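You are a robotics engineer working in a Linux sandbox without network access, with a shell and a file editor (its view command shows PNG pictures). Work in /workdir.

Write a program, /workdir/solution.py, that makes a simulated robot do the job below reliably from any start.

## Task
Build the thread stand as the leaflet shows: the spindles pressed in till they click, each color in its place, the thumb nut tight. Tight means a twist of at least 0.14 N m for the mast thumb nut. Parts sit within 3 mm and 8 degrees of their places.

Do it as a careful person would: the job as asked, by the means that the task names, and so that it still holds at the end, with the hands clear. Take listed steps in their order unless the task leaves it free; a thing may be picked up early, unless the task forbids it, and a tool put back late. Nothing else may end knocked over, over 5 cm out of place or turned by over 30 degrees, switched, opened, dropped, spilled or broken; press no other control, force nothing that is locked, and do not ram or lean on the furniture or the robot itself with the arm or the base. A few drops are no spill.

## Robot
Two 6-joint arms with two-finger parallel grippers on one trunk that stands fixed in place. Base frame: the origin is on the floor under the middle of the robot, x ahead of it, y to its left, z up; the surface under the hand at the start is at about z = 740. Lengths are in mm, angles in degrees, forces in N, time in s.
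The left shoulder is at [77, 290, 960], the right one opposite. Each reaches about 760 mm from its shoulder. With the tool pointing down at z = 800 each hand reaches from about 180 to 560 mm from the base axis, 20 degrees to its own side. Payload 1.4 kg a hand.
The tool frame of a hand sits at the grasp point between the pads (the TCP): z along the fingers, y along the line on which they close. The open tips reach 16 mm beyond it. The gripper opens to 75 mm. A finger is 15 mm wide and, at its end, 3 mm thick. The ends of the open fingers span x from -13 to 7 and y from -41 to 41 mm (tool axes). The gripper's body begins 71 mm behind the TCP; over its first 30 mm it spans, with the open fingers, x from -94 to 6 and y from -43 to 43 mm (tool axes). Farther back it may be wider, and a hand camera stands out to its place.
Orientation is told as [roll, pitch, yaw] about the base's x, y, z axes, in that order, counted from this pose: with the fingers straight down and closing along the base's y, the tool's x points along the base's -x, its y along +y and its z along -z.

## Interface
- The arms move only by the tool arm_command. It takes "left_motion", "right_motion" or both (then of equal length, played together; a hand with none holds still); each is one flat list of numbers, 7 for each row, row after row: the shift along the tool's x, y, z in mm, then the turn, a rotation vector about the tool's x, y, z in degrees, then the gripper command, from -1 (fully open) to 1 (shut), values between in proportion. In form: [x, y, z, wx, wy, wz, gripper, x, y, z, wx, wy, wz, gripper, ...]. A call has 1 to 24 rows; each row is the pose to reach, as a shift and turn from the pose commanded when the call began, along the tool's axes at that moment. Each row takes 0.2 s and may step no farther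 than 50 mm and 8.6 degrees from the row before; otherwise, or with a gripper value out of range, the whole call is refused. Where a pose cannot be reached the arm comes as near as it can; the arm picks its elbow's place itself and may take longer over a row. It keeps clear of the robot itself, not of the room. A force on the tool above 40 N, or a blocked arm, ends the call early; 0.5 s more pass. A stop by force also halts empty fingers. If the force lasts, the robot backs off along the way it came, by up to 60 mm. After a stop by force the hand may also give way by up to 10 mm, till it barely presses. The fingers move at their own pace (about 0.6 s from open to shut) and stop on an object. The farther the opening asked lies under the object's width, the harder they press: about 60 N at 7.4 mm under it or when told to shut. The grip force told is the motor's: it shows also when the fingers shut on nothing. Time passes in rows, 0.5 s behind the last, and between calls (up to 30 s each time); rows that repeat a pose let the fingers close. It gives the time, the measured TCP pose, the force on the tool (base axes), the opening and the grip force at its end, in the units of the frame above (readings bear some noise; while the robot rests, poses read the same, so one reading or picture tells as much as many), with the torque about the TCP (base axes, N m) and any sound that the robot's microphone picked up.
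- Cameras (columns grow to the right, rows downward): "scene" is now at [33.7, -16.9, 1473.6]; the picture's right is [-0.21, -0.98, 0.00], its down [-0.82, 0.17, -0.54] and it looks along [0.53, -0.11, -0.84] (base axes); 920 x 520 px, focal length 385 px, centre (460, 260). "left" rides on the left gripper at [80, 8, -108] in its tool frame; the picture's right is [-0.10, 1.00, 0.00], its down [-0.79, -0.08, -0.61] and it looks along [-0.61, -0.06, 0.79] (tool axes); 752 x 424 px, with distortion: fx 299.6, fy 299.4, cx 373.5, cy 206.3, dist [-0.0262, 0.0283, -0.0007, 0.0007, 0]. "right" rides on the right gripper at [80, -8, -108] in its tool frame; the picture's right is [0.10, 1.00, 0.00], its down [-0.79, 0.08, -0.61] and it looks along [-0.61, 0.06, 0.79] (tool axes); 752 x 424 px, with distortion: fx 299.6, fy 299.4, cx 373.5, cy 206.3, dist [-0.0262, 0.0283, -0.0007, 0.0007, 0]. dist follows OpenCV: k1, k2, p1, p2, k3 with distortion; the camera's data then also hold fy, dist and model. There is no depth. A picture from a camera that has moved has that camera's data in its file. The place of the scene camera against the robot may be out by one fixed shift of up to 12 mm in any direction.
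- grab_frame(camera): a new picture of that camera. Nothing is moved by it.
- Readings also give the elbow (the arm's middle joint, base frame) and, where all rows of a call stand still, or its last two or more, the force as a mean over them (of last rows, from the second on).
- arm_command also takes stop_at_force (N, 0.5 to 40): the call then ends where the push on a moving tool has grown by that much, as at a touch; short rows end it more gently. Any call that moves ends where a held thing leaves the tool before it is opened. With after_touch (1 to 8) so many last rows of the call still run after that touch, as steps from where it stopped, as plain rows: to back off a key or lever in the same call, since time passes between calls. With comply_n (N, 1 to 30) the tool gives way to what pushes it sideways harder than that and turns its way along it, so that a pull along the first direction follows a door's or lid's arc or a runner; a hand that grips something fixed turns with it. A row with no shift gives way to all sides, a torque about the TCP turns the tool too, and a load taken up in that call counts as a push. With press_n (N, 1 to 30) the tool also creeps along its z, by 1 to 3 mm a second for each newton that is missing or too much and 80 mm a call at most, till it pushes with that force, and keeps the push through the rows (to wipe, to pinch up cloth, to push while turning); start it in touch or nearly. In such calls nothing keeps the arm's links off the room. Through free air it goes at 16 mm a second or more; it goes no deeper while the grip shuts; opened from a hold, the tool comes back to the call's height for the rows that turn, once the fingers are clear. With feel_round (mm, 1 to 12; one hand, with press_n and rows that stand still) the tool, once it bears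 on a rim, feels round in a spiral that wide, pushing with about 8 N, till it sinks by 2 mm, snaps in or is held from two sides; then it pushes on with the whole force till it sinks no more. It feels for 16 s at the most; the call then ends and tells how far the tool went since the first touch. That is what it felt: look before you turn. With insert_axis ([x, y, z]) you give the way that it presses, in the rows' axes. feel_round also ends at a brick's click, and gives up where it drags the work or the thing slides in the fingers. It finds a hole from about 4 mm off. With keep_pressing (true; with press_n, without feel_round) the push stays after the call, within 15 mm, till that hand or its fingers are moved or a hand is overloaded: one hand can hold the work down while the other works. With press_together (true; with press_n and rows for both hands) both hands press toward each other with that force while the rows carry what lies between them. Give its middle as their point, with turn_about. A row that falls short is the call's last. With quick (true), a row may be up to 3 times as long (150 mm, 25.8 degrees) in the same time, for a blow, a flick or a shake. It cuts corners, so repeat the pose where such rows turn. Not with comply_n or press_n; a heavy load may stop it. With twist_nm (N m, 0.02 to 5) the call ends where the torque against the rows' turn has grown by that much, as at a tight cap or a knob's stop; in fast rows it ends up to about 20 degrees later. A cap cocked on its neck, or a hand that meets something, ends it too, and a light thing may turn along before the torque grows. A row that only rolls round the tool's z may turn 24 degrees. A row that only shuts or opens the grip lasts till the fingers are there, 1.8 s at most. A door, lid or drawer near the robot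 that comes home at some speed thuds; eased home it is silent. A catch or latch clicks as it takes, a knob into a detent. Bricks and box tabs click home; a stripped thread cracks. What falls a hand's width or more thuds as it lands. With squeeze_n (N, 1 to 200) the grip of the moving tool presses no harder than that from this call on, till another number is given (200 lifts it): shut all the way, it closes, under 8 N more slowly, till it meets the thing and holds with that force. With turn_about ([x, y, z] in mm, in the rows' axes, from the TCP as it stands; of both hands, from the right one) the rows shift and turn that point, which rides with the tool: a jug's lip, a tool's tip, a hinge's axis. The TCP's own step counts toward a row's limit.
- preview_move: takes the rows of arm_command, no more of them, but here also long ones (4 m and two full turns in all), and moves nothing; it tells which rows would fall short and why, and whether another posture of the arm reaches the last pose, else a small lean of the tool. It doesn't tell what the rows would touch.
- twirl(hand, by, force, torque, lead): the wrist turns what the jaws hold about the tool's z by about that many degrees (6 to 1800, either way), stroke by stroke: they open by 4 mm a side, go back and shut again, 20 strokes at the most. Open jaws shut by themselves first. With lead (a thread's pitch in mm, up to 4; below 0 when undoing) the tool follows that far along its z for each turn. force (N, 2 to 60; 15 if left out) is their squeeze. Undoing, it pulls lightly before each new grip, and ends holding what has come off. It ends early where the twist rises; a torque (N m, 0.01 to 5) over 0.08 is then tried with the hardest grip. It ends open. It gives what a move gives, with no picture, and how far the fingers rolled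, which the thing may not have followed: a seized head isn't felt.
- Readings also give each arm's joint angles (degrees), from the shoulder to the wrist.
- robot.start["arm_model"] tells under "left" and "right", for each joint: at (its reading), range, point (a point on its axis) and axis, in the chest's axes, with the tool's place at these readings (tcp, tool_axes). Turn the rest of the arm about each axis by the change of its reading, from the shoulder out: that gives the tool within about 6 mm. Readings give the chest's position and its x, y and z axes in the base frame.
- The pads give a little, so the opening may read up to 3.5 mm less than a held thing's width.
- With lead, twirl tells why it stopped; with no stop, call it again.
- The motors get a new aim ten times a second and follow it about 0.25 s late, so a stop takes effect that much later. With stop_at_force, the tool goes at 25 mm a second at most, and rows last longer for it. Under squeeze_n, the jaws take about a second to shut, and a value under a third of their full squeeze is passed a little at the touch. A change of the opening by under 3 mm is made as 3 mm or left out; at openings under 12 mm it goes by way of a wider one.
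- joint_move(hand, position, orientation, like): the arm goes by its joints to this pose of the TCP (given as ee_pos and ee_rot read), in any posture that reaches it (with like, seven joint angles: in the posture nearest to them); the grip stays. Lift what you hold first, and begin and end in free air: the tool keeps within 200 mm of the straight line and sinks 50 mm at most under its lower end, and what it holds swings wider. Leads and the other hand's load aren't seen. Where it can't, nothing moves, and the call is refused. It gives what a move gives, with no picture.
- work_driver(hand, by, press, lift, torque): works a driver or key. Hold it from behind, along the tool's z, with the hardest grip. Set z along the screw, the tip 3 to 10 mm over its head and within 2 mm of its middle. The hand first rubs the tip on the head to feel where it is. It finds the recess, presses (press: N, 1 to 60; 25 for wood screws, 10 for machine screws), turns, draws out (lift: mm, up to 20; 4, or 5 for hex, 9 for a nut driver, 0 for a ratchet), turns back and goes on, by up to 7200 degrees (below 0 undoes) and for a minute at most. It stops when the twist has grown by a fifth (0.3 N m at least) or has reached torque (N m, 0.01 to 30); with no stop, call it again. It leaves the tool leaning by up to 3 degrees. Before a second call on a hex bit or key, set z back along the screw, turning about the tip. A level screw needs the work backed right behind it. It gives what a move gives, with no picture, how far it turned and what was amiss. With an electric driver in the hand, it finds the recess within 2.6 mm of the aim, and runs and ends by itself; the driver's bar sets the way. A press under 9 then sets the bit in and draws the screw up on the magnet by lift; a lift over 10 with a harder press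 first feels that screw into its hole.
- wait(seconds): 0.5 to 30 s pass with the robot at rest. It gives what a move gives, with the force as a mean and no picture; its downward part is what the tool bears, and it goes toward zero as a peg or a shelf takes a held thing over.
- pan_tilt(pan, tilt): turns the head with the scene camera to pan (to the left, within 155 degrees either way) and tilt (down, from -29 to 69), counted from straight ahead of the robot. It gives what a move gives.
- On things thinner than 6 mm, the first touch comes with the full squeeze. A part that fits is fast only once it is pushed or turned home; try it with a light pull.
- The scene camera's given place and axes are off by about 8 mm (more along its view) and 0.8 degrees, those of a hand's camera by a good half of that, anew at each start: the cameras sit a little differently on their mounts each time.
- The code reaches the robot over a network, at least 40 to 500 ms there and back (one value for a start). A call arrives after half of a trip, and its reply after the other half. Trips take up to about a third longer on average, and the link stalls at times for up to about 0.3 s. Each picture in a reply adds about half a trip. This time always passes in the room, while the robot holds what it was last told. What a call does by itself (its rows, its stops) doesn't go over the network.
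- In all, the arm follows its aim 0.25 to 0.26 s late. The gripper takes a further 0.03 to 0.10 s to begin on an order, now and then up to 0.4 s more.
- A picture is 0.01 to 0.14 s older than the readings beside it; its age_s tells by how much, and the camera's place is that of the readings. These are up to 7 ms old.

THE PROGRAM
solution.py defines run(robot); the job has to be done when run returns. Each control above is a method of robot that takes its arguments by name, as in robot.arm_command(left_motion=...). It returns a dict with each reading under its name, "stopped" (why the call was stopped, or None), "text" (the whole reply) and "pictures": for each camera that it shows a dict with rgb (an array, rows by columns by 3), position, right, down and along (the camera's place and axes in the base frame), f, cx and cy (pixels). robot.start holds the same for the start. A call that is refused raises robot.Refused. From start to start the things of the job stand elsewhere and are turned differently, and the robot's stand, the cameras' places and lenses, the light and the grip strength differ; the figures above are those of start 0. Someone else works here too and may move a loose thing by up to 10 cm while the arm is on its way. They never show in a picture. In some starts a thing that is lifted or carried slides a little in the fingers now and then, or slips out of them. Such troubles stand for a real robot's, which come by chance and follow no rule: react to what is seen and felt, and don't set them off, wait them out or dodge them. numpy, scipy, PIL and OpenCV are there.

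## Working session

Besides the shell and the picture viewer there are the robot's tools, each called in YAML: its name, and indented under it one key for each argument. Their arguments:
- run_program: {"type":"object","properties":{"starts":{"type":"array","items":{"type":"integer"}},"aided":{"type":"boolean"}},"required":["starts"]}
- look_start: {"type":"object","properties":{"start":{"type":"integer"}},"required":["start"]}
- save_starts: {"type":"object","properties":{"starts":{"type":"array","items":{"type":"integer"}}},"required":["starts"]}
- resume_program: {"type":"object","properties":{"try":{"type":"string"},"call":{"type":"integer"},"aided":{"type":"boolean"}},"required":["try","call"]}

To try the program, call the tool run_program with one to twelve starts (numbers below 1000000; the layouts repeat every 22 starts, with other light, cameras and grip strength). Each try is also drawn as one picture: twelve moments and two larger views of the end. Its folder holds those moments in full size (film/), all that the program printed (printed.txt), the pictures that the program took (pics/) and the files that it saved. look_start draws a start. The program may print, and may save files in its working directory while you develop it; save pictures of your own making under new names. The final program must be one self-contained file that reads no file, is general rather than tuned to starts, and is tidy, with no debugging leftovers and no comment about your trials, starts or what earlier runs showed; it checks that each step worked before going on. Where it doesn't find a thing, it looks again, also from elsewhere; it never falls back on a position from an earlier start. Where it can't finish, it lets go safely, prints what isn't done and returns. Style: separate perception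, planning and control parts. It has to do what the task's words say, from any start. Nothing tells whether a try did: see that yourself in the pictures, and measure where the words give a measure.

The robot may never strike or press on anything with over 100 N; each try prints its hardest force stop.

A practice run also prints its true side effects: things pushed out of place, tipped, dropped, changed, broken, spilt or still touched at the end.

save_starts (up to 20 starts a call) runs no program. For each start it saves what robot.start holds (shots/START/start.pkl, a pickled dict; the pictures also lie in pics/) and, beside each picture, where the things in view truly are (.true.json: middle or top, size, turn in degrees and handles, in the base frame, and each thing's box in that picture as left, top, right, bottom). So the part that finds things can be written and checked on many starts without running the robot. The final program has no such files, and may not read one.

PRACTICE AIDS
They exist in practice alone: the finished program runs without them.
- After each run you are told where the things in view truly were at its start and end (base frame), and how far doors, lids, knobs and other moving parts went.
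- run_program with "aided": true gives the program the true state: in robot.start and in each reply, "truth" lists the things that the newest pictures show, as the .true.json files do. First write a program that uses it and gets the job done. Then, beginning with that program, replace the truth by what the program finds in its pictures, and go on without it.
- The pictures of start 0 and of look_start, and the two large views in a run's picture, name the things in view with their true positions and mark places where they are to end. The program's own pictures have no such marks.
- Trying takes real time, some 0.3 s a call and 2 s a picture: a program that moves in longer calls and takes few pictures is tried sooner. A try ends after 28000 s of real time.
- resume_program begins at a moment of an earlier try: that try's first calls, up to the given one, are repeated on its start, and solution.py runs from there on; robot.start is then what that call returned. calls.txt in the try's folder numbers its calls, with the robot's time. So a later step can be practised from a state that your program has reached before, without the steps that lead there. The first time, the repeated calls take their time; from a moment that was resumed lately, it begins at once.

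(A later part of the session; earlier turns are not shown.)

```bash
cd /workdir; cat src/g_planning.py src/h_control.py
```

```text
import copy
import numpy as np
from scipy.sparse.csgraph import dijkstra
from a_geometry import *
from c_things import *
from f_world import *

# ======================================================================== planning

BACK_OFF = 50.0
LIFT = 30.0
REGRIP_COST = 7.0
PINCH_OPENING = 24.0


def backed(tools, distance):
    """The tools drawn back and upward from what lies between their fingers."""
    closing = tools[..., :3, 1]
    upward = unit(Z - closing[..., 2:] * closing)
    return shifted(tools, distance * unit(upward - axis_of(tools)))


def opening_for(kind, grip):
    return float(min(2 * round(grip.width / 2 + kind.play), FULL_OPENING))


def forearm_gaps(arm, postures, obstacles):
    joints = apply(arm.calibration.robot_base, arm.chain.forward(postures)[1])
    points = np.concatenate([np.linspace(joints[:, 2], joints[:, 3], 8), joints[None, :, 4]])
    return np.array([shape.distance(apply(inverse(T), points)).min(0) - FOREARM_RADIUS for shape, T, _ in obstacles])


def posture_costs(arm, world, tools, without, least_slack):
    q = arm.postures_for(tools)
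    slack = arm.chain.slack(q)
    cost = (np.maximum(14 - slack, 0) / 7) ** 2 + ((q[:, 4] - 90) / 45) ** 2 + (q[:, 5] / 100) ** 2 + (q[:, 0] / 50) ** 4
    cost[slack < least_slack] = np.inf
    free = np.isfinite(cost)
    if free.any():
        cost[free] += np.where(forearm_gaps(arm, q[free], world.obstacles(arm, *without)).min(0) > 5, 0, np.inf)
    return cost


def crowding_costs(shape, poses, world, without, room=0.0):
    """What it costs for the shape to be at each of the poses; it may come close to the supports."""
    cost = np.zeros(len(poses))
    for other, where, doubt in [(*support, None) for support in world.supports()] + world.obstacles(*without):
        free = np.isfinite(cost)
        gaps = shape.gaps(poses[free], other, where, room + (1.0 if doubt is None else 10 + doubt)) - room
        if doubt is None:
            cost[free] += np.where(gaps > 0.2, 0, np.inf)
        else:
            cost[free] += np.where(gaps > 1 + doubt / 4, (np.maximum(10 + doubt - gaps, 0) / 7) ** 2, np.inf)
    return cost


def holding_costs(arm, world, part, T, tools, openings, rise, least_slack):
    """What it costs for the arm to be at each tool pose by the part at T, to raise it, and to back off from it."""
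    without = [part, *world.arms]
    stations = [tools, backed(tools, BACK_OFF), shifted(tools, rise * Z), backed(tools, 20), shifted(tools, rise / 2 * Z)]
    cost = np.zeros(len(tools))
    for station in stations[:3]:
        free = np.isfinite(cost)
        if free.any():
            cost[free] = np.maximum(cost[free], posture_costs(arm, world, station[free], without, least_slack))
    for opening in np.unique(openings):
        hand = hand_shape(arm.side, opening)
        chosen = np.flatnonzero(np.isfinite(cost) & (openings == opening))
        crowding = np.zeros(len(chosen))
        for i, station in enumerate(stations):
            free = np.isfinite(crowding)
            poses = station[chosen[free]]
            here = crowding_costs(hand, poses, world, without)
            if i in (0, 1, 3):
                here[hand.gaps(poses, part.shape, T, 1.0) < 0.2] = np.inf
            crowding[free] = np.maximum(crowding[free], here)
        cost[chosen] += crowding
    return cost


class Access:
    """For each of a part's grips, what it costs an arm to take the part at T, or to leave it there, and the tool's pose."""

    def __init__(self, arm, world, part, T, taking, wanted=True, rise=LIFT, least_slack=1.5):
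        kind = part.kind
        tools = T @ kind.turns @ np.array([grip.closing if taking else grip.holding for grip in kind.grips])[:, None]
        openings = np.broadcast_to([[opening_for(kind, grip)] for grip in kind.grips], tools.shape[:2])
        outward = unit((place_of(T) - arm.shoulder) * (1, 1, 0))
        tried = (axis_of(tools)[..., 2] < 0.2) & (tools[..., :3, 0] @ unit(outward + Z) < 0.3) & np.c_[wanted]
        costs = np.full(tried.shape, np.inf)
        costs[tried] = holding_costs(arm, world, part, T, tools[tried], openings[tried], rise, least_slack)
        self.arm, self.T, self.costs = arm, T, costs.min(1)
        self.usable = np.isfinite(self.costs)
        self.tools = tools[np.arange(len(tools)), costs.argmin(1)]


class Transfer:
    """Picking a part up and putting it down, with one arm and one grip."""

    def __init__(self, part, pick, place, final):
        costs = pick.costs + place.costs + [grip.cost + 3 * part.shunned.count(grip) for grip in part.kind.grips]
        best = costs.argmin()
        self.arm, self.grip, self.cost, self.final = pick.arm, part.kind.grips[best], costs[best], final
        self.tool_on_part, self.goal = inverse(pick.T) @ pick.tools[best], place.T


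def free_spots(world, part, arm):
    """Places on a level support, handy for the arm, that have room for the part and the hand."""
    xs, ys = grid(range(300, 521, 20), range(-400, 401, 20))
    points = apply(arm.calibration.robot_base, np.c_[xs, ys, 0 * xs])
    points[:, 2] = [support_level(point) for point in points]
    room = np.abs(BOARD_PLAN.distance(points)) + 25
    for shape, T, doubt in [(BEARERS, np.eye(4), 0), (RACK, np.eye(4), 0), *world.obstacles(part, *world.arms)]:
        room = np.minimum(room, shape.distance(apply(inverse(T), points + 12 * Z)) - doubt)
    reach = norm((points - arm.shoulder)[:, :2])
    costs = (np.maximum(part.shape.radius + 70 - room, 0) / 15) ** 2 + ((reach - 400) / 50) ** 2
    costs += norm(points - part.middle) / 200
    spots = []
    for point in points[np.argsort(costs)]:
        if len(spots) < 3 and all(norm(point - spot) > 110 for spot in spots):
            spots.append(point)
    return spots


def plan_staging(world, part, places=(), limit=np.inf):
    """The best transfer to a free spot, given the accesses to the goal; None unless all in all it costs under limit."""
    kind, best = part.kind, None
    handy = np.array([grip.cost < 1 for grip in kind.grips])
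    picks = [Access(arm, world, part, part.T, True) for arm in world.arms]
    for tilt, last_tilt in kind.rests.items():
        azimuths = [0] if tilt == 0 and kind.round else range(0, 360, 30)
        for pick in (pick for pick in picks if pick.usable.any()):
            for spot in free_spots(world, part, pick.arm)[:3 if len(azimuths) == 1 else 2]:
                for azimuth in azimuths:
                    rest, lying = kind.resting(spot, tilt, azimuth), kind.resting(spot, last_tilt, azimuth)
                    first = Transfer(part, pick, Access(pick.arm, world, part, rest, False, pick.usable), False)
                    if first.cost + REGRIP_COST >= limit:
                        continue
                    again = [Access(arm, world, part, lying, True, kind.sound) for arm in world.arms]
                    onward = [Transfer(part, *pair, True).cost for pair in zip(again, places)]
                    onward += [3 * REGRIP_COST + access.costs[handy].min() for access in again] + [9 * REGRIP_COST]
                    if first.cost + REGRIP_COST + min(onward) < limit:
                        best, limit = first, first.cost + REGRIP_COST + min(onward)
        if best and limit < 9 * REGRIP_COST:
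            break
    return best


def plan_transfer(world, part, goal, rise):
    """The first transfer on the cheapest way to bring the part to its goal, or None."""
    places = [Access(arm, world, part, goal, False, part.kind.sound, rise, 4.0) for arm in world.arms]
    direct = min((Transfer(part, Access(place.arm, world, part, part.T, True, place.usable), place, True)
                  for place in places), key=lambda transfer: transfer.cost)
    is_good = direct.cost < (1.5 if part.kind.round else 4) * REGRIP_COST
    staging = None if is_good else plan_staging(world, part, places, direct.cost)
    return staging or (direct if np.isfinite(direct.cost) else None)


def stays_handy(world, part, stand):
    """Whether a hand could still take the part well with all of the stand (shapes and poses) built."""
    later = copy.copy(world)
    later.fixtures = world.fixtures + stand
    later.parts = [other for other in world.parts if other.kind is part.kind]
    return any(Access(arm, later, part, part.T, True, part.kind.sound).costs.min() < 4 for arm in world.arms)


def plan_placing(arm, world, goal, rise):
    """The best of the goal's like poses for the part as it now lies in the hand, or None."""
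    part = arm.held
    goals = goal @ part.kind.turns
    openings = np.full(len(goals), arm.release_opening)
    costs = holding_costs(arm, world, part, goal, goals @ inverse(arm.in_hand), openings, rise, 1.5)
    return goals[costs.argmin()] if np.isfinite(costs.min()) else None


def plan_strokes(world, nut):
    """An arm, and the grip and the turns about the nut's axis with which it can best turn the nut clockwise."""
    plans, without = [], [nut, *world.arms]
    for arm in world.arms:
        angles = bearing(place_of(nut.T) - arm.shoulder) + steps(90, 3)[::-1]
        for tilt in (45, 50, 55, 60, 65, 70):
            grip = Grip(over_tips(4.5, 7, tilt), 28, 7, tilt)
            tools = pose(turn_about(Z, angles), place_of(nut.T)) @ grip.holding
            costs = posture_costs(arm, world, tools, without, 7.0)
            costs += crowding_costs(hand_shape(arm.side, opening_for(NUT, grip)), tools, world, without)
            free = np.flatnonzero(np.isfinite(costs))
            run = max(np.split(free, np.flatnonzero(np.diff(free) > 1) + 1), key=len)
            while len(run) > 38:
                run = run[1:] if costs[run[0]] > costs[run[-1]] else run[:-1]
            if len(run) > 8:
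                plans.append((tilt / 5 - len(run), arm, grip, angles[run[0]], angles[run[-1]]))
    return min(plans, key=lambda plan: plan[0])[1:] if plans else None


def plan_pinch(world, bar, goal):
    """An arm and a tool pose at which its fingers shut on one of the bar's outer wires, with the bar at goal; or None."""
    grips = [Grip((-48, y, 4), 2.5, 8, tilt, lean, cost=tilt_cost(tilt, 55) + (lean / 20) ** 2)
             for y in (-75, 75) for tilt in range(30, 71, 10) for lean in (-15, 0, 15)]
    tools = goal @ np.array([grip.holding for grip in grips])
    plans = [(cost + grip.cost, arm, tool) for arm in world.arms for grip, tool, cost in
             zip(grips, tools, holding_costs(arm, world, bar, goal, tools, np.full(len(tools), PINCH_OPENING), 0.0, 3.0))]
    cost, arm, tool = min(plans, key=lambda plan: plan[0])
    return (arm, tool) if np.isfinite(cost) else None


def plan_lookout(arm, world, target, subjects=(), sights=(), elevation=55.0, distance=200.0):
    """Tool poses from which the camera sees the target well, from other sides than sights; each after its cost."""
    azimuths, tilts, dips, distances = grid(bearing(target - arm.shoulder) + steps(75, 15), range(0, 76, 15), (12, 24),
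                                            (180, 225, 290, 360))
    tools = tool_pose(np.zeros(3), azimuths, tilts)
    cameras = tools @ arm.mount
    lines = (axes_of(cameras) @ turn_about(X, dips))[..., 2]
    eyes = target - distances[:, None] * lines
    tools = shifted(tools, eyes - place_of(cameras))
    costs = posture_costs(arm, world, tools, (), 4.0) + np.abs(distances - distance) / 50
    costs += ((90 - angle_between(lines, -Z) - elevation) / 25) ** 2
    for sight in sights:
        costs += (np.maximum(np.abs(angle_between(lines, sight) - 90) - 35, 0) / 12) ** 2
    for probe in target + 8 * np.r_[np.eye(3), -np.eye(3)[:2]]:
        hidden = [shape.hides(apply(inverse(T), probe), apply(inverse(T), eyes))
                  for shape, T in world.occluders(*subjects) + world.grippers(arm)]
        costs += 1.5 * np.any(hidden, 0)
    free = np.isfinite(costs)
    costs[free] += crowding_costs(arm.shape, tools[free], world, [arm], room=12.0)
    return [(costs[i], arm, tools[i]) for i in np.flatnonzero(np.isfinite(costs))]


def plan_route(arm, world, goal):
    """Postures that lead the arm, and what it holds, to the goal posture clear of everything; or None."""
    routes = (route_with_room(arm, world, goal, *room) for room in ((20, 50, 0.2), (14, 15, 0.12), (7, 5, 0.05)))
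    return next((route for route in routes if route), None)


def route_with_room(arm, world, goal, room, headroom, slope):
    """A route that keeps room mm from things and headroom more over the supports; from its ends it gains that by the slope."""
    start = arm.posture
    bodies = [(arm.shape, np.eye(4))] + ([(arm.held.shape, arm.in_hand)] if arm.held else [])
    obstacles = [(*support, headroom) for support in world.supports()[:2]] + world.obstacles(arm, arm.held)

    def gaps(postures):
        tools = arm.tools_at(postures)
        return np.r_[[shape.gaps(tools @ offset, other, where, room + doubt) - doubt
                      for shape, offset in bodies for other, where, doubt in obstacles],
                     forearm_gaps(arm, postures, obstacles)]

    end_gaps, end_tools = gaps(np.array([start, goal])), arm.tools_at(np.array([start, goal]))

    def is_clear(postures):
        apart = np.maximum(norm(place_of(arm.tools_at(postures))[:, None] - place_of(end_tools)) - 15, 0)
        needed = np.minimum((end_gaps[:, None] - 1.5 + slope * apart).min(-1), room - 0.1)
        return (gaps(postures) >= needed).all(0)

    def is_open(a, b):
        return is_clear(np.linspace(a, b, int(np.abs(b - a).max() / 2) + 3)).all()

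    if is_open(start, goal):
        return [start, goal]
    ends = [shifted(T, up * Z + back * way) for T in end_tools for way in (unit((arm.shoulder - place_of(T)) * (1, 1, 0)), -axis_of(T))
            for up, back in ((50, 0), (90, 30), (150, 80), (25, 60), (90, 140), (220, 140))]
    random = np.random.default_rng(room)
    scattered = np.linspace(start, goal, 40) + random.normal(size=(40, 6)) * (12, 18, 18, 20, 15, 25) - (0, 15, 0, 0, 0, 0)
    nodes = np.unique(np.r_[arm.postures_for(np.array(ends)), scattered], axis=0)
    nodes = nodes[arm.chain.slack(nodes) > 1]
    nodes = np.r_[[start, goal], nodes[is_clear(nodes)]]
    lengths = norm((nodes[:, None] - nodes) * (1, 1, 0.8, 0.5, 0.5, 0.3)) + 8
    checked = set()
    for _ in range(120):
        distances, before = dijkstra(lengths, directed=False, indices=1, return_predecessors=True)
        if not np.isfinite(distances[0]):
            break
        route = [0]
        while route[-1] != 1:
            route.append(before[route[-1]])
        blocked = next((leg for leg in zip(route, route[1:]) if leg not in checked and not is_open(*nodes[list(leg)])), None)
        if blocked is None:
            return list(nodes[route])
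        checked.update(zip(route, route[1:route.index(blocked[1])]))
        lengths[blocked] = lengths[blocked[::-1]] = 0
    return None
import numpy as np
from scipy.spatial.transform import Rotation
from a_geometry import *
from b_kinematics import *
from c_things import *
from d_fitting import *
from e_calibration import *
from f_world import *

# ======================================================================== control: the arms


class Link:
    """The robot's controls, its latest readings, and what its microphone picked up."""

    def __init__(self, robot):
        self.robot, self.readings, self.arms, self.heard = robot, robot.start, [], []

    def call(self, name, **arguments):
        try:
            reply = getattr(self.robot, name)(**arguments)
        except self.robot.Refused as refusal:
            raise Mishap(f"{name} was refused: {refusal}")
        self.heard += [line for line in reply["text"].splitlines() if line.startswith("heard")]
        if "left_ee_pos" in reply:
            self.readings = reply
            for arm in self.arms:
                arm.update()
        return reply

    def view(self, camera):
        return View(self.call("grab_frame", camera=camera)["pictures"][camera])


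class Head:
    """The camera on the robot's head, and its pose in the world's frame."""

    def __init__(self, link, camera):
        self.link, self.camera = link, camera

    def view(self):
        """A picture with the arms masked out."""
        view = self.link.view("scene")
        view.camera = self.camera
        for arm in self.link.arms:
            for body in arm.bodies:
                view.blocked |= view.silhouette(*body, grow=8)
        return view


class Arm:
    """One arm with its gripper and camera. Poses are true poses in the world's frame, but for the reading and the aim."""

    STIFFNESS = np.array([80, 80, 80, 10, 10, 10.0])  # of the joints, in N m per radian

    def __init__(self, link, name):
        self.link, self.name = link, name
        self.side = 1 if name == "left" else -1
        self.chain, self.mount = Chain(self.side), camera_mount(self.side)
        self.held, self.in_hand, self.as_gripped, self.held_width = None, None, None, 0.0
        self.release_opening = FULL_OPENING
        self.aim, self.grip = self._reading(), -1.0
        self.calibration = Calibration(self.chain, np.eye(4), self.chain.solve(self.aim))
        self.update()
        link.arms.append(self)

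    def read(self, key):
        return np.array(self.link.readings[f"{self.name}_{key}"], float)

    def _reading(self):
        return pose(Rotation.from_euler("xyz", self.read("ee_rot"), degrees=True).as_matrix() @ DOWN, self.read("ee_pos"))

    def update(self):
        self.reading, self.opening = self._reading(), float(self.read("grip_width"))
        self.posture = self.chain.nearest(self.reading)
        self.calibration.follow(self.posture)
        self.tool = self.calibration.true_pose(self.reading)
        if self.held:
            self.held.T = self.tool @ self.in_hand

    def hold(self, part, in_hand):
        self.held, self.in_hand, self.as_gripped, self.held_width = part, in_hand, in_hand, self.opening
        self.update()

    def check_hold(self):
        if self.held and self.opening < self.held_width / 3:
            part, self.held = self.held, None
            part.T = None
            raise Mishap(f"the {part.name} slipped out of the {self.name} hand")

    @property
    def shape(self):
        return hand_shape(self.side, round(self.opening))

    @property
    def bodies(self):
        """The hand and the forearm: their shapes and poses."""
        elbow, wrist = apply(self.calibration.robot_base, self.chain.forward(self.posture)[1][2:4])
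        return [(self.shape, self.tool), (FOREARM, pose(swing(Z, wrist - elbow), elbow))]

    @property
    def shoulder(self):
        return apply(self.calibration.robot_base, self.chain.points[0])

    def postures_for(self, tools):
        return self.chain.solve(self.calibration.reading_for(tools, rounds=2))

    def tools_at(self, postures):
        return nudged(self.calibration.robot_base @ self.chain.forward(postures)[0], self.calibration.error(postures))

    def view(self):
        """A picture from the hand's camera, with the gripper masked out."""
        view = self.link.view(self.name)
        view.camera = self.tool @ self.mount
        view.blocked |= view.silhouette(gripper_shape(round(self.opening)), self.tool, grow=3)
        return view

    def play(self, aims, **options):
        """Sends the arm through these aims, one row each. Gives the reason if it was stopped on the way."""
        aims = self.chain.forward(self.chain.nearest(np.asarray(aims)))[0]
        for first in range(0, len(aims), 24):
            rows = inverse(self.aim) @ aims[first:first + 24]
            rows = np.c_[place_of(rows), turn_of(axes_of(rows)), np.full(len(rows), self.grip)]
            stopped = self.link.call("arm_command", **{self.name + "_motion": rows.ravel().tolist()}, **options)["stopped"]
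            self.aim = aims[first:first + 24][-1]
            if stopped:
                self.jump(self.reading)
            self.check_hold()
            if stopped:
                return stopped
        return None

    def must_play(self, aims, **options):
        stopped = self.play(aims, **options)
        if stopped:
            raise Mishap(f"the {self.name} arm was stopped: {stopped}")

    def jump(self, reading):
        """Goes by the joints to a reading, which also makes the commanded pose known exactly."""
        q = self.chain.nearest(reading)
        reading = self.chain.forward(q)[0]
        angles = Rotation.from_matrix(axes_of(reading) @ DOWN).as_euler("xyz", degrees=True)
        reply = self.link.call("joint_move", hand=self.name, position=place_of(reading).tolist(),
                               orientation=angles.tolist(), like=[q[0], q[1], 0.0, *q[2:]])
        self.aim = self.reading if reply["stopped"] else reading

    def follow(self, route):
        """Goes through the postures after the first, straight in the joints."""
        start = self.chain.nearest(self.aim)
        for end in route[1:]:
            way = self.chain.forward(np.linspace(start, end, 21))[0]
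            moves = difference(way[1:], way[:-1])
            length = 20 * max(norm(moves[:, :3]).max() / 40, norm(moves[:, 3:]).max() / 7.5)
            pieces = int(length / 14) + 1
            shares = np.concatenate([(piece + eased(length / pieces)) / pieces for piece in range(pieces)])
            for postures in np.split(start + np.outer(shares, end - start), pieces):
                self.must_play(self.chain.forward(postures)[0])
            start = end

    def nudge(self, twist, pace=8.0):
        """Moves the aim by a twist in the robot's axes, in rows of pace mm at most."""
        shares = eased(max(norm(twist[:3]), 4 * norm(twist[3:])) / pace)
        self.must_play(nudged(self.aim, np.outer(shares, twist)))

    def glide(self, T, pace=8.0, force=np.zeros(3)):
        """Sends the tool straight to T, there to push with this force."""
        self.nudge(difference(self.loaded(self.calibration.reading_for(T), force), self.aim), pace)

    def relax(self):
        """Takes the push off what the hand touches."""
        self.nudge(difference(self.reading, self.aim), pace=5.0)

    @property
    def lead(self):
        """The pose that fine moves go by: that of the held part, else that of the tool."""
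        return self.held.T if self.held else self.tool

    def correct(self, twist, pace=3.0):
        """Moves the aim by as much as should give the lead this twist."""
        target = moved(self.tool, twist, place_of(self.lead))
        self.nudge(difference(self.calibration.reading_for(target), self.reading), pace)

    def shift(self, by, pace=8.0):
        self.correct(np.r_[by, 0, 0, 0], pace)

    def settle(self, T, across=0.6, along=2.0, tries=6):
        """Corrects the aim till the lead is at T."""
        for _ in range(tries):
            miss = difference(T, self.lead)
            if norm(miss[:2]) < across and abs(miss[2]) < along and norm(miss[3:]) < 0.8:
                break
            self.correct(miss * (0.8, 0.8, 0.6, 0.7, 0.7, 0.7))

    def loaded(self, aims, forces):
        """The aims at which the soft joints push with these forces while the tool stays where the given aims have it."""
        q = self.chain.nearest(aims)
        T, points, axes = self.chain.forward(q)
        levers = np.cross(axes, place_of(T)[..., None, :] - points) / 1000
        torques = (levers * (forces @ axes_of(self.calibration.robot_base))[..., None, :]).sum(-1)
        return self.chain.forward(q + np.degrees(torques / self.STIFFNESS))[0]

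    @property
    def push(self):
        """The force with which the joints push the tool, by how far it trails its aim."""
        _, points, axes = self.chain.forward(self.posture)
        levers = np.cross(axes, place_of(self.reading) - points) / 1000
        compliance = levers.T @ (levers / self.STIFFNESS[:, None]) * 1000
        return axes_of(self.calibration.robot_base) @ np.linalg.solve(compliance, place_of(self.aim) - place_of(self.reading))

    def open_to(self, opening, then=()):
        self.grip = float(np.clip(1 - 2 * opening / FULL_OPENING, -1, 1))
        self.must_play([self.aim, *then])

    def close(self, force, then=()):
        self.grip = 1.0
        self.must_play([self.aim, self.aim, *then], squeeze_n=force)

    def close_and_twist(self, force, aims, torque):
        """Grips and goes through the aims. Tells whether the torque against their turn grew to this."""
        self.grip = 1.0
        return self.play([self.aim, self.aim, *aims], squeeze_n=force, twist_nm=torque) is not None
```

```bash
cd /workdir; cat src/i_survey.py src/j_sight.py
```

```text
from itertools import permutations
import cv2
import numpy as np
from a_geometry import *
from c_things import *
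from d_fitting import *
from e_calibration import *
from f_world import *
from tracing import trace

# ======================================================================== perception: surveying the table

BOARD_HEIGHT = 751.0  # in the robot's frame
ZONE = (-290, 310), (-580, 550)  # the table round the board


def shade(rgb):
    return np.log(rgb + 3).mean(-1)


def tint(rgb):
    return -np.diff(np.log(rgb + 3), axis=-1)


def is_green(rgb):
    red_green, green_blue = np.moveaxis(tint(rgb), -1, 0)
    greenness = green_blue - red_green
    return (greenness - np.median(greenness) > 0.12) & (red_green < -0.04)


def is_wood(rgb):
    tints = tint(rgb)
    return norm(tints - np.median(tints, (0, 1)) - (0.12, 0.28)) < 0.16


def ramp(values, low, high):
    return np.clip((values - low) / (high - low), 0, 1)


def is_tinted(rgb, colour):
    return ramp(norm(tint(rgb) - TINTS[colour]) / {None: 0.17, "purple": 0.35}.get(colour, 0.45), 1.5, 0.7)


def likeness(part, rgb, ground):
    """How well colours suit the part (0 to 1), given the colour of the ground beside them."""
    darkest, lightest = part.kind.shades
    relative = shade(rgb) - shade(ground)
    return is_tinted(rgb, part.colour) * ramp(relative, darkest - 0.2, darkest) * ramp(relative, lightest + 0.3, lightest)


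def disc(radius):
    return cv2.getStructuringElement(cv2.MORPH_ELLIPSE, (2 * int(radius) + 1,) * 2)


def colour_match(view, part, T, others):
    """How well the picture has the part's colour where the part would show at T: about 1 if it is there, else 0."""
    nearer = [(shape, where) for shape, where in others if norm(apply(where, shape.middle) - view.eye) < norm(place_of(T) - view.eye)]
    free = ~np.any([view.blocked, *(view.silhouette(*other) for other in nearer)], 0)
    shown = view.silhouette(part.shape, T)
    inside, around = free & (shown > 0), free & (cv2.dilate(shown, disc(14)) > cv2.dilate(shown, disc(4)))
    if inside.sum() < 20 or around.sum() < 20:
        return 0.0
    if part.kind is BOBBIN:
        return is_tinted(view.rgb[inside], "purple").mean() / 0.15
    return likeness(part, view.rgb[inside], np.median(view.rgb[around], 0)).mean() / 0.8


def patches(mask, count=12):
    """The rows and columns of the largest connected patches."""
    _, labels, stats, _ = cv2.connectedComponentsWithStats(np.uint8(mask))
    return [np.nonzero(labels == i) for i in 1 + np.argsort(-stats[1:, cv2.CC_STAT_AREA])[:count]]


class Map:
    """A picture laid out flat on a level, as if seen from straight above."""

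    STEP = 2.0

    def __init__(self, view, xs, ys, level=0.0):
        self.view = view
        self.points = np.stack(np.meshgrid(np.arange(*xs, self.STEP), np.arange(*ys, self.STEP), level, indexing="ij"), -1)[:, :, 0]
        self.pixels = view.project(self.points).astype(np.float32)
        self.rgb = self.warp(cv2.GaussianBlur(view.rgb, (0, 0), 0.6))

    def warp(self, image):
        return cv2.remap(np.float32(image), self.pixels, None, cv2.INTER_LINEAR)

    def plates(self, has_colour, length, width):
        """The poses of patches of about this size, with y along their length."""
        for patch in patches(cv2.morphologyEx(np.uint8(has_colour(self.rgb)), cv2.MORPH_OPEN, disc(width / 70))):
            middle, sides, angle = cv2.minAreaRect(np.float32(self.points[patch][:, :2]))
            if 0.65 < max(sides) / length < 1.3 and 0.5 < min(sides) / width < 1.5:
                yield pose(turn_about(Z, (angle + 90 * (sides[0] > sides[1]) + 90) % 180 - 90), (*middle, 0))


class Survey(Map):
    """A map of what stands out from the bare table, board and base."""

    def __init__(self, view, world):
        super().__init__(view, *ZONE)
        self.world, self.ground = world, np.zeros_like(self.rgb)
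        edge, seen = BOARD_PLAN.distance(self.points), self.warp(view.blocked == 0) > 0.99
        base = self.warp(view.silhouette(BASE, world.base, grow=1)) > 0
        for region, core in ((edge <= 0, (edge < -4) & ~base), (edge > 0, (edge > 14) & ~base), (base, base)):
            if (core & seen).sum() > 50:
                self.ground[region] = self._typical(core & seen)[region]
        lighter, recoloured = shade(self.rgb) - shade(self.ground), norm(tint(self.rgb) - tint(self.ground))
        contrast = np.hypot(np.where(base, 0, lighter) / 0.22, recoloured / 0.16)
        self.novelty = ramp(contrast, 0.3, 1.0)
        self.nearness = np.exp(-(edge.clip(0) / 220) ** 2)
        self.counts = seen & ((edge < -3) | (edge > 9) | (lighter > 0) | (contrast > 4))

    def _typical(self, mask):
        """The usual colour round each place, by the places in the mask."""
        weights = np.float32(mask & (norm(tint(self.rgb) - tint(np.median(self.rgb[mask], 0))) < 0.15))[..., None] + 1e-6
        smooth = cv2.blur(self.rgb * weights, (41, 41)) / cv2.blur(weights, (41, 41))[..., None]
        return np.float32(cv2.medianBlur(np.uint8(np.where(weights > 0.5, self.rgb, smooth).clip(0, 255)), 37))

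    def clutter(self):
        """Shapes round the large coloured things that lie beside the board."""
        coloured = (norm(tint(self.rgb)) > 0.55) & (BOARD_PLAN.distance(self.points) > 6)
        shapes = []
        for patch in patches(cv2.morphologyEx(np.uint8(coloured), cv2.MORPH_OPEN, disc(17))):
            points = self.view.on_level(self.pixels[patch], TABLE + 20)[:, :2]
            rim = cv2.approxPolyDP(cv2.convexHull(np.float32(points)), 3, True)[:, 0]
            rings = ((rim, 0), (rim, 20), (rim + 22 * unit(points.mean(0) - rim), 55))
            shapes.append(Shape().hull([(*point, TABLE + z) for ring, z in rings for point in ring]))
        return shapes

    def spots(self, part, count=8):
        """Rough poses at which the part seems to lie among the things that are known, the likeliest first."""
        known = [(RACK, np.eye(4)), (BEARERS, np.eye(4)), *self.world.occluders(part), *self.world.clutter,
                 *self.world.fixtures]
        covered = self.warp(np.any([self.view.silhouette(*thing, grow=1) for thing in known], 0)) > 0
        weights = np.float32(self.counts & ~covered)
        evidence = np.float32(self.novelty * likeness(part, self.rgb, self.ground) * weights)
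        rests, scores = part.kind.usual_rests(), []
        for rest in rests:
            inner = self._footprint(part.shape, rest)
            outer = cv2.dilate(inner, disc(9)) - cv2.dilate(inner, disc(3))
            inside, outside = (cv2.filter2D(evidence, -1, kernel) / (cv2.filter2D(weights, -1, kernel) + 0.25 * kernel.sum())
                               for kernel in (inner, outer))
            scores.append(inside - outside)
        best, which, spots = np.max(scores, 0) * self.nearness, np.argmax(scores, 0), []
        while len(spots) < count and best.max() > 0.08:
            cell = np.unravel_index(best.argmax(), best.shape)
            rest, level = rests[which[cell]], self.world.level_at(self.points[cell])
            middle = self.view.on_level(self.pixels[cell], level + apply(rest, part.shape.middle)[2])
            sharpness, T = self._outlined(part, shifted(rest, (*middle[:2], level)), known)
            spots.append((best[cell] * sharpness, T))
            best[norm(self.points - self.points[cell]) < part.shape.radius / 2 + 18] = 0
        return best_of(spots, count)

    def _footprint(self, shape, T):
        reach = int(shape.radius / self.STEP) + 10
        kernel = np.zeros((2 * reach + 1,) * 2, np.float32)
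        for corners in shape.corners:
            cv2.fillConvexPoly(kernel, cv2.convexHull(np.int32(np.rint(apply(T, corners)[:, 1::-1] / self.STEP + reach))), 1)
        return kernel

    def _outlined(self, part, T, known):
        """How well the part's edges match the picture near T, and the pose at which they do so best."""
        freedom = Freedom(apply(T, part.shape.middle), scatter((10, 10, 0), 0))
        reach = (6 + part.shape.radius / 4) * self.view.scale(freedom.pivot)
        score, twists = search(self.view, [Body(part.shape, T, freedom)], {}, freedom, reach, known, 1.5)
        return score, displaced(T, [freedom], twists)


def find_board(view):
    """The poses of the robot and of the head's camera in the world's frame, from a picture of that camera; or None."""
    bodies = [Body(BOARD, np.eye(4)), Body(MAST.shape, MAST_ON_BEARERS), Body(BAR.shape, BAR_ON_BEARERS),
              *(Body(SPINDLE.shape, seat) for seat in RACK_SEATS)]
    for plate in Map(view, (200, 900), (-650, 650), BOARD_HEIGHT).plates(is_wood, np.ptp(BOARD_Y), np.ptp(BOARD_X)):
        seen = view.at(inverse(plate @ at(-np.mean(BOARD_X), 0, BOARD_HEIGHT)) @ view.camera)
        seen.freedoms = [Freedom(np.zeros(3), scatter(10, (0.8, 0.8, 1.5)))]
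        fit = anchor(seen, bodies, [])
        trace("note", "board", fit.support())
        if fit.support() > 0.4:
            camera = displaced(seen.camera, seen.freedoms, fit.twists)
            R = turn_about(Z, bearing((camera @ inverse(view.camera))[:3, 0]))
            return pose(R, (*(place_of(camera) - R @ view.eye)[:2], -BOARD_HEIGHT)), camera
    return None


def find_base(view, world):
    """The base's pose by a picture from a camera whose pose is known, however the base was moved; or None."""
    guesses = [world.base] + [shifted(plate, support_level(place_of(plate)) * Z) @ pose(turn_about(Z, angle))
                              for plate in Map(view, *ZONE, 14.0).plates(is_green, 220, 113) for angle in (0, 180)]
    fits = []
    for guess in guesses:
        for angle in (0, -5, 5):
            freedom = Freedom(place_of(guess), scatter((12, 12, 0), (0, 0, 5)))
            bodies = [Body(BASE, guess, freedom)]
            bodies += [Body(part.shape, guess @ inverse(world.base) @ part.T, freedom) for part in world.seated]
            others = world.occluders(*world.seated)
            start = search(view, bodies, {freedom: np.r_[np.zeros(5), angle]}, freedom, 25 * view.scale(freedom.pivot), others)[1]
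            fit = Fit([view], bodies, start, others, (3, 2, 1, 0.6), 2.0)
            fits.append((fit.support(), fit.support(), fit.pose(bodies[0])))
    support, T = best_of(fits, 1)[0]
    trace("note", "base", support, difference(T, np.eye(4)))
    return T if support > 0.4 else None


def read_leaflet(view):
    """The cones' colours from left to right in the leaflet's picture from above, and a shape round the leaflet; or None."""
    flat = Map(view, (BOARD_X[1], 600), ZONE[1], TABLE)
    for patch in patches(cv2.morphologyEx(np.uint8(is_green(flat.rgb)), cv2.MORPH_CLOSE, disc(2)), 4):
        (near, right), (far, left) = np.percentile(flat.points[patch][:, :2], (1, 99), axis=0)
        if not (90 < left - right < 220 and far - near > 40):
            continue
        along, across = (flat.points[..., 0] - near) / (far - near), (left - flat.points[..., 1]) / (left - right)
        thirds = [tint(flat.rgb[(np.abs(along - 0.27) < 0.23) & (np.abs(across - middle) < 0.11)]) for middle in (0.17, 0.5, 0.83)]
        scores = [(sum(np.percentile(third @ unit(TINTS[colour]), 85) for third, colour in zip(thirds, order)), order)
                  for order in permutations(COLOURS)]
        (runner_up, _), (best, order) = sorted(scores)[-2:]
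        trace("note", "leaflet", order, best, runner_up, near, left)
        if best > runner_up + 0.25:
            sheet = [(near + x, y, TABLE + z) for x, z in ((-29, 0), (60, 300), (140, 0)) for y in (right - 50, left + 270)]
            return order, Shape().hull(sheet)
    return None
import numpy as np
from a_geometry import *
from c_things import *
from d_fitting import *
from e_calibration import *
from f_world import *
from i_survey import *
from tracing import trace

# ======================================================================== perception: the parts in the hands' cameras

FOUND = 0.33  # the least share of a part's edges that must show where they should
BLURS = (4, 2, 1.2, 0.8)


def likeliest(view, starts, reach, others, count):
    """The bodies and their twists that match the picture best when slid by up to reach mm."""
    scored = []
    for body, twists in starts:
        freedom = body.freedoms[0]
        score, twists = search(view, [body], twists, freedom, reach * view.scale(freedom.pivot), others)
        scored.append((score, body, twists))
    return best_of(scored, count)


class Sighting:
    """Pictures from the arms' cameras, placed by the board, the base and what sits on it. Parts can be fitted in."""

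    def __init__(self, world, arms):
        self.world, self.twists = world, {}
        self.hands = {arm: Freedom(place_of(arm.tool), arm.calibration.spread()) for arm in arms}
        self.base = Body(BASE, world.base, Freedom(place_of(world.base), world.base_covariance))
        self.board, self.parts = Body(BOARD, np.eye(4)), {}
        for part in world.seated:
            self.parts[part] = self.seated_body(part, part.place, part.kind.slack)
        self.views = [self._placed_view(arm) for arm in arms]

    def seated_body(self, part, place, slack):
        host = self.parts[place.host] if place.host else self.base
        T = host.T @ place.offset
        return Body(part.shape, T, Freedom(place_of(T), scatter(*slack)), *host.freedoms)

    @property
    def bodies(self):
        return [self.board, self.base, *self.parts.values()]

    def _placed_view(self, arm):
        view = arm.view()
        view.occluders, view.freedoms = self.world.grippers(arm), [self.hands[arm]]
        fit = anchor(view, self.bodies, self.world.occluders(*self.parts))
        holds = fit.support() > 0.3 and len(fit.matches()) > 50
        view.ignored = [body for body in self.bodies if not holds or fit.support(body) < 0.25]
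        if holds:
            self.twists.update(fit.twists)
        trace("anchor", self, arm, view, fit)
        return view

    def find(self, part, guesses, reach):
        """Fits the part in, if the first view shows it within reach mm of one of the guesses (a body and its twist)."""
        others = self.world.occluders(part, *self.parts)
        others += [(body.shape, displaced(body.T, body.freedoms, self.twists)) for body in self.bodies]
        starts = [(body, {**self.twists, body.freedoms[0]: twist}) for body, twist in guesses]
        starts = [starts[0], *likeliest(self.views[0], starts, reach, others, 2)]
        body, fit = max(((body, Fit(self.views[:1], [body], twists, others, BLURS, 2.0, only=body.freedoms[:1]))
                         for body, twists in starts), key=lambda pair: pair[1].merit)
        trace("find", self, part, body, fit)
        if fit.support() > FOUND:
            self.parts[part], self.twists = body, fit.twists
        return fit.support() > FOUND

    def conclude(self):
        """Fits everything together, and updates the world and the arms' calibration by it."""
        world = self.world
        fit = Fit(self.views, self.bodies, self.twists, world.occluders(*self.parts), (*BLURS, 0.6), 2.5)
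        world.base, world.base_covariance = fit.pose(self.base), fit.covariance(self.base.freedoms[0])
        for part, body in self.parts.items():
            part.T = fit.pose(body)
        for arm, freedom in self.hands.items():
            if arm.held in self.parts:
                arm.in_hand = inverse(nudged(arm.tool, fit.twists.get(freedom, np.zeros(6)))) @ arm.held.T
            arm.calibration.learn(fit.twists.get(freedom, np.zeros(6)), fit.covariance(freedom))
            arm.update()
        trace("conclude", self, fit)
        return fit


def lying_body(shape, T, level, doubt, turn_doubt):
    spreads = ((doubt, doubt, 0.4), (0.2, 0.2, turn_doubt)) if level else ((doubt, doubt, 2.0), turn_doubt + 2)
    return Body(shape, T, Freedom(apply(T, shape.middle), scatter(*spreads)))


def attitudes(world, part):
    """The poses in which a part that was spotted may lie, in groups; each after whether it is level."""
    kind, middle = part.kind, part.middle
    ground = (*middle[:2], world.level_at(middle))
    if min(kind.rests):
        turns = bearing(axis_of(part.T)) + steps(9, 3)
        return [(True, [kind.resting(ground, min(kind.rests), azimuth) for azimuth in turns + flip]) for flip in (0, 180)]
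    if not kind.round:
        turns = bearing(part.T[:3, 0]) + steps(12, 4)
        return [(True, [kind.resting(ground, tilt, azimuth) for azimuth in turns + flip]) for flip in (0, 180) for tilt in (0, 180)]
    low = (*middle[:2], min(world.level_at(middle + 14 * out) for out in heading(np.arange(4) * 90)))
    groups = [(True, [kind.resting(ground, tilt, 0)]) for tilt in ((0,) if kind is BOBBIN else (0, 180))]
    for half in (0, 180):
        groups.append((True, [kind.resting(ground, max(kind.rests), azimuth) for azimuth in range(half, half + 180, 8)]))
        groups += [(False, [kind.resting(low, tilt, azimuth) for azimuth in np.arange(half, half + 180, 16 / np.sin(np.radians(tilt)))])
                   for tilt in range(16, 90 if kind is BOBBIN else 130, 16)]
    return groups


class Candidate:
    """A way in which a spotted part may lie, fitted to all the pictures of it."""

    def __init__(self, world, part, views, body, twists, is_level):
        others = world.occluders(part) + [(BASE, world.base)]
        fit = Fit(views, [body], twists, others, BLURS, 2.0)
        self.body, self.twists, self.is_level, self.T = body, fit.twists, is_level, fit.pose(body)
        self.middle, self.supports = apply(self.T, part.shape.middle), [fit.support(view=view) for view in views]
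        solids = [(BASE, world.base), *world.clutter, *((other.shape, other.T) for other in world.placed(part) if other.doubt <= 2)]
        has_room = min(shape.distance(apply(inverse(T), self.middle)) for shape, T in solids) > 2
        is_plausible = has_room and any(colour_match(view.at(displaced(view.camera, view.freedoms, fit.twists)), part, self.T, others) > 0.4
                                        for view in views)
        weight = (1.15 if is_level else 1) * np.exp(-(norm(self.middle - part.middle) / (35 + part.shape.radius / 2)) ** 2)
        self.evidence = is_plausible * weight * max((fit.matches() - 0.2).sum() - 0.3 * fit.values @ fit.values, 0)


class Recognition:
    """Finds out how a part that was only spotted lies, by pictures from more and more sides."""

    def __init__(self, world, part):
        self.world, self.part, self.views, self.candidates = world, part, [], []

    def add(self, view):
        world, part = self.world, self.part
        others = world.occluders(part) + [(BASE, world.base)]
        starts = [(candidate.body, candidate.twists, candidate.is_level) for candidate in self.candidates[:8]]
        for is_level, poses in attitudes(world, part):
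            spreads = scatter((12, 12, 0.6), (0.3, 0.3, 5)) if is_level else scatter((12, 12, 4), 8)
            guesses = [(Body(part.shape, T, Freedom(apply(T, part.shape.middle), spreads)), {}) for T in poses]
            (body, twists), = likeliest(view, guesses, 10 + part.shape.radius / 2, others, 1)
            starts.append((body, Fit([view], [body], twists, others, BLURS, 2.0, only=body.freedoms).twists, is_level))
        self.views.append(view)
        self.candidates = sorted((Candidate(world, part, self.views, *start) for start in starts), key=lambda each: -each.evidence)
        trace("recognise", self)

    @property
    def best(self):
        return self.candidates[0]

    @property
    def lead(self):
        """By what share the best candidate is ahead of those that truly differ from it."""
        best, widest = self.best, 160 if self.part.kind is BOBBIN else 181
        rivals = [each.evidence for each in self.candidates
                  if 20 < angle_between(axis_of(each.T), axis_of(best.T)) < widest or norm(each.middle - best.middle) > 8]
        return (best.evidence - max(rivals, default=0)) / max(best.evidence, 1)

    @property
    def is_sure(self):
        best = self.best
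        if len(self.views) == 1:
            return best.is_level and best.supports[0] > 0.48 and self.lead > 0.2
        return sorted(best.supports)[-2] > 0.38 and self.lead > (0.08 if len(self.views) == 2 else 0)

    @property
    def is_hopeless(self):
        return not self.best.evidence or max(self.best.supports) < 0.2 + 0.1 * len(self.views)


def placed_view(world, arm):
    """A new picture from the arm's camera, at its true pose as far as that can be told."""
    sighting = Sighting(world, [arm])
    sighting.conclude()
    view = sighting.views[0].at(arm.tool @ arm.mount)
    view.freedoms = [Freedom(place_of(arm.tool), arm.calibration.spread())]
    return view


def see_lying(world, arm, part):
    """Corrects the pose of a loose part by a new picture. Tells whether it is still there."""
    sighting = Sighting(world, [arm])
    found = sighting.find(part, [(lying_body(part.shape, part.T, part.level, part.doubt + 1, 2), np.zeros(6))], part.doubt + 8)
    sighting.conclude()
    if found:
        part.doubt = 2.0
    return found


def see_held(world, arm, helper=None):
    """Corrects how the part lies in the arm's hand; None if it isn't there.

    Gives the lines of sight along which both it and the stand showed.
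    """
    part, pivot, axes = arm.held, place_of(arm.tool), axes_of(arm.tool)
    sighting = Sighting(world, [arm, helper] if helper else [arm])
    wobble = part.kind.wobble
    slide = Freedom(pivot, scatter((1.5, 0.6, 1.5), (wobble, 5, wobble), axes))
    body = Body(part.shape, arm.tool @ arm.as_gripped, slide, sighting.hands[arm])
    known = twist_about(pivot, part.T, body.T)
    guesses = [(body, known + np.r_[0, 0, 0, axes[:, 1] * angle]) for angle in sorted(steps(16, 4), key=abs)]
    if not sighting.find(part, guesses, 8):
        return None
    fit = sighting.conclude()
    return [place_of(part.T) - view.eye for view in sighting.views
            if fit.support(body, view) > 0.25 and len(fit.matches(view=view)) > len(fit.matches(body, view)) + 60]


def sits_in_place(world, arms, part, place):
    """Whether the part shows in its place about as well as anywhere above it. The part's pose is corrected."""
    sighting = Sighting(world, arms)
    loose, home = (sighting.seated_body(part, place, slack) for slack in (((2, 2, 8), 3), ((0.7, 0.7, 0.7), 2)))
    guesses = [(loose, np.r_[0, 0, height, 0, 0, 0]) for height in np.arange(0, ENTRY[part.kind] + 1, 4)]
    if not sighting.find(part, guesses, 3):
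        part.T = None
        return False
    fit = sighting.conclude()
    others = world.occluders(part) + [(BASE, world.base)]
    at_home = Fit(sighting.views, [home], fit.twists, others, BLURS[1:], 2.5, only=home.freedoms[:1])
    miss = difference(part.T, world.pose_of(place))
    trace("note", "seated", part.name, miss, fit.support(loose), at_home.support(), difference(at_home.pose(home), world.pose_of(place)))
    return norm(miss[:2]) < 3 and norm(miss[3:5]) < 7 and (abs(miss[2]) < 2 or at_home.support() > fit.support(loose) - 0.06)


def see_stand(world, arm, part=None):
    """Updates the arm's calibration and the stand's pose. Tells whether the seated part, or the base, shows."""
    sighting = Sighting(world, [arm])
    return sighting.conclude().support(sighting.parts[part] if part else sighting.base) > FOUND
```

```bash
cd /workdir; cat src/k_handling.py src/l_finding.py
```

```text
import numpy as np
from a_geometry import *
from c_things import *
from f_world import *
from g_planning import *
from h_control import *
from j_sight import *
from tracing import trace

# ======================================================================== control: handling the parts

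HOVER = 7.0


def parking_reading(arm):
    return tool_pose((220, 430 * arm.side, 1010), 25 * arm.side)


def travel(world, arm, T):
    route = plan_route(arm, world, arm.postures_for(T))
    if route is None:
        raise Mishap(f"the {arm.name} arm has no free way")
    arm.follow(route)


def park(world, arm):
    if norm(place_of(arm.reading) - place_of(parking_reading(arm))) > 20:
        travel(world, arm, arm.calibration.true_pose(parking_reading(arm)))


def other_arm(world, arm):
    return next(other for other in world.arms if other is not arm)


def post_lookout(world, arms, target, **wishes):
    """Sends the arm that is best placed for it to look at the target. Gives that arm, or None."""
    plans = [plan for arm in arms for plan in plan_lookout(arm, world, target, **wishes)]
    for cost, arm, tool in sorted(plans, key=lambda plan: plan[0])[:30:3]:
        route = plan_route(arm, world, arm.postures_for(tool))
        trace("lookout", arm, cost, tool, route)
        if route:
            arm.follow(route)
            return arm
    return None


def take(world, part, transfer, rise=LIFT):
    """Grips the part as planned and lifts it."""
    arm, grip, planned = transfer.arm, transfer.grip, part.middle
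    park(world, other_arm(world, arm))
    arm.release_opening = opening_for(part.kind, grip)
    arm.open_to(arm.release_opening)
    travel(world, arm, backed(part.T @ transfer.tool_on_part, BACK_OFF))
    for distance in (18, 3):
        if not see_lying(world, arm, part) or norm(part.middle - planned) > 14:
            part.doubt = 12.0
            arm.glide(backed(arm.tool, 30))
            raise Mishap(f"the {part.name} isn't where it was")
        arm.glide(backed(part.T @ transfer.tool_on_part, distance), pace=5.0)
    tool = part.T @ transfer.tool_on_part
    arm.settle(tool, across=1.0, along=1.2)
    arm.close(part.kind.squeeze)
    trace("closed", arm, part, tool)
    if not -4.5 < arm.opening - grip.width < 5 or arm.opening < grip.width / 4:
        part.doubt = 8.0
        part.shunned.append(grip)
        arm.open_to(arm.release_opening)
        arm.glide(backed(tool, BACK_OFF))
        raise Mishap(f"the fingers missed the {part.name}")
    off = difference(inverse(arm.tool) @ tool, np.eye(4)) * (1, 0, 1, 0, 1, 0)
    arm.hold(part, nudged(np.eye(4), off) @ inverse(grip.holding))
    arm.shift(rise * Z, pace=5.0)
    see_held(world, arm)


def let_go(arm):
    """Opens the fingers round what they hold, and backs off."""
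    arm.relax()
    arm.held = None
    arm.open_to(arm.release_opening)
    arm.glide(backed(arm.tool, BACK_OFF), pace=6.0)


def height_over(goal, T):
    return (place_of(T) - place_of(goal)) @ axis_of(goal)


def raised(goal, height):
    return shifted(goal, height * axis_of(goal))


def carry_over(world, arm, goal, rise):
    """Brings the held part to rise mm over the goal, turned as suits the arm."""
    goal = plan_placing(arm, world, goal, rise)
    if goal is None:
        raise Mishap(f"the {arm.held.name} lies badly in the hand")
    travel(world, arm, raised(goal, rise) @ inverse(arm.in_hand))


def set_down(world, arm, goal):
    """Puts the held part down on a level support."""
    part = arm.held
    goal = plan_placing(arm, world, goal, LIFT)
    if goal is None:
        raise Mishap(f"the {part.name} lies badly in the hand")
    travel(world, arm, shifted(goal, LIFT * Z) @ inverse(arm.in_hand))
    see_held(world, arm)
    goal = part.kind.like(goal, part.T)
    arm.glide(shifted(goal, HOVER * Z) @ inverse(arm.in_hand), pace=5.0)
    arm.settle(shifted(goal, 5 * Z), across=2.0)
    arm.shift(-9 * Z, pace=2.0)
    let_go(arm)
    part.doubt = 8.0
    trace("set_down", part)


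def put_aside(world, arm):
    """Puts the held part down at a free spot, in whatever way it can lie there."""
    part = arm.held
    for spot in free_spots(world, part, arm):
        for tilt in part.kind.rests:
            for azimuth in range(0, 1 if part.kind.round and not tilt else 360, 30):
                goal = part.kind.resting(spot, tilt, azimuth)
                if plan_placing(arm, world, goal, LIFT) is not None:
                    return set_down(world, arm, goal)
    raise Mishap(f"the {part.name} can't be put down")


def withdraw(world, arm):
    """Takes the hand, and what it holds, clear of whatever it is near."""
    solids = [(BASE, world.base), (BOARD, np.eye(4)), (TABLE_TOP, np.eye(4)), *world.occluders(arm.held)]

    def room(shape, T):
        return min(shape.gaps(T[None], *solid)[0] for solid in solids)

    if arm.held:
        rise = next((rise for rise in range(0, 90, 5) if room(arm.held.shape, shifted(arm.held.T, rise * Z)) > 5), 0)
        if rise:
            arm.glide(shifted(arm.tool, rise * Z), pace=4.0)
    elif room(arm.shape, arm.tool) < 10:
        arm.open_to(max(arm.opening, arm.release_opening))
        arm.glide(backed(arm.tool, BACK_OFF), pace=6.0)
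import numpy as np
from k_handling import *
from tracing import trace

# ======================================================================== control: looking for things

HEAD_POSES = ((0, 55), (18, 48), (-18, 48), (0, 42), (0, 65))


def survey_room(link, world):
    """Finds the board, the base and what stands about, and reads the leaflet. Gives the cones' colours in their order."""
    for pan, tilt in HEAD_POSES:
        link.call("pan_tilt", pan=pan, tilt=tilt)
        view = link.view("scene")
        board = find_board(view)
        leaflet = board and read_leaflet(view.at(board[1]))
        if leaflet:
            break
    else:
        raise Mishap("the parts board and the leaflet don't show")
    (robot_base, camera), (colours, sheet) = board, leaflet
    for arm in world.arms:
        arm.calibration = Calibration(arm.chain, robot_base, arm.posture)
        arm.update()
    world.head = Head(link, camera)
    world.fixtures = [(TRUNK, robot_base), (BEYOND_TABLE, np.eye(4))]
    world.clutter = [(shape, np.eye(4)) for shape in (sheet, *Survey(view.at(camera), world).clutter())]
    return colours


def find_stand(world):
    """Finds the base afresh with the head's camera, if need be with the arms out of the way."""
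    for arm in (None, *world.arms):
        if arm:
            park(world, arm)
        T = find_base(world.head.view(), world)
        if T is not None:
            return world.move_base(T)
    raise Mishap("the base doesn't show")


def calibrate(world, arm):
    """Finds where the hand's camera sits and how the arm's readings are off, by looking at the base."""
    mount, good_looks = None, 0
    for x, y, elevation, distance in ((0, 0, 60, 290), (0, 60, 40, 225), (30, 130, 70, 225), (0, 0, 45, 360), (0, 40, 70, 290)):
        if post_lookout(world, [arm], apply(world.base, (x, y * arm.side, 10)), elevation=elevation, distance=distance):
            if mount is None:
                mount = find_camera_mount(arm.link.view(arm.name), arm.side, arm.opening)
                arm.mount = arm.mount if mount is None else mount
            good_looks += see_stand(world, arm)
        if good_looks == 3:
            return park(world, arm)
    raise Mishap(f"the {arm.name} hand's camera doesn't show the base")


def free_arms(world):
    return [arm for arm in world.arms if not arm.held]


def locate(world, part):
    """Takes a close look at a part whose place is roughly known, and more from elsewhere if in doubt.

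    Tells whether it is there.
    """
    recognition = Recognition(world, part)
    for _ in range(3):
        sights = [part.middle - view.eye for view in recognition.views]
        arm = post_lookout(world, free_arms(world), part.middle, subjects=[part], sights=sights)
        if arm is None:
            break
        recognition.add(placed_view(world, arm))
        if recognition.is_sure:
            part.T, part.level, part.doubt = recognition.best.T, recognition.best.is_level, 2.0
            return True
        if recognition.is_hopeless:
            break
    return False


def overviews(world):
    """Pictures that cover the table: from the head, then from the hands."""
    for arm in world.arms:
        park(world, arm)
    yield world.head.view()
    for x, y in ((0, 0), (-120, 200), (-120, -200), (120, 200), (120, -200), (-40, 380), (-40, -380), (140, 0), (-170, 0)):
        arm = post_lookout(world, free_arms(world), np.array([x, y, 0.0]), distance=290.0)
        if arm:
            yield placed_view(world, arm)


def search_for(world, part):
    """Looks all over the table for a part that isn't where it was thought to be."""
    part.T, tried = None, []
    for number, view in enumerate(overviews(world)):
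        for T in Survey(view, world).spots(part)[:2 if number else 4]:
            middle = apply(T, part.shape.middle)
            if sum(norm(middle - other) < 15 for other in tried) < 1 + (number > 2):
                tried.append(middle)
                part.T, part.doubt = T, 12.0
                if locate(world, part):
                    return
                part.T = None
    raise Mishap(f"the {part.name} doesn't show anywhere")


def spot_parts(world):
    """Gives each part that has no place yet a rough one, by the head's camera."""
    survey = Survey(world.head.view(), world)
    for part in world.parts:
        if part.T is None:
            part.T, part.doubt = next(iter(survey.spots(part)), None), 12.0


def make_sure_of(world, part):
    if part.T is None or part.doubt > 2 and not locate(world, part):
        search_for(world, part)
```

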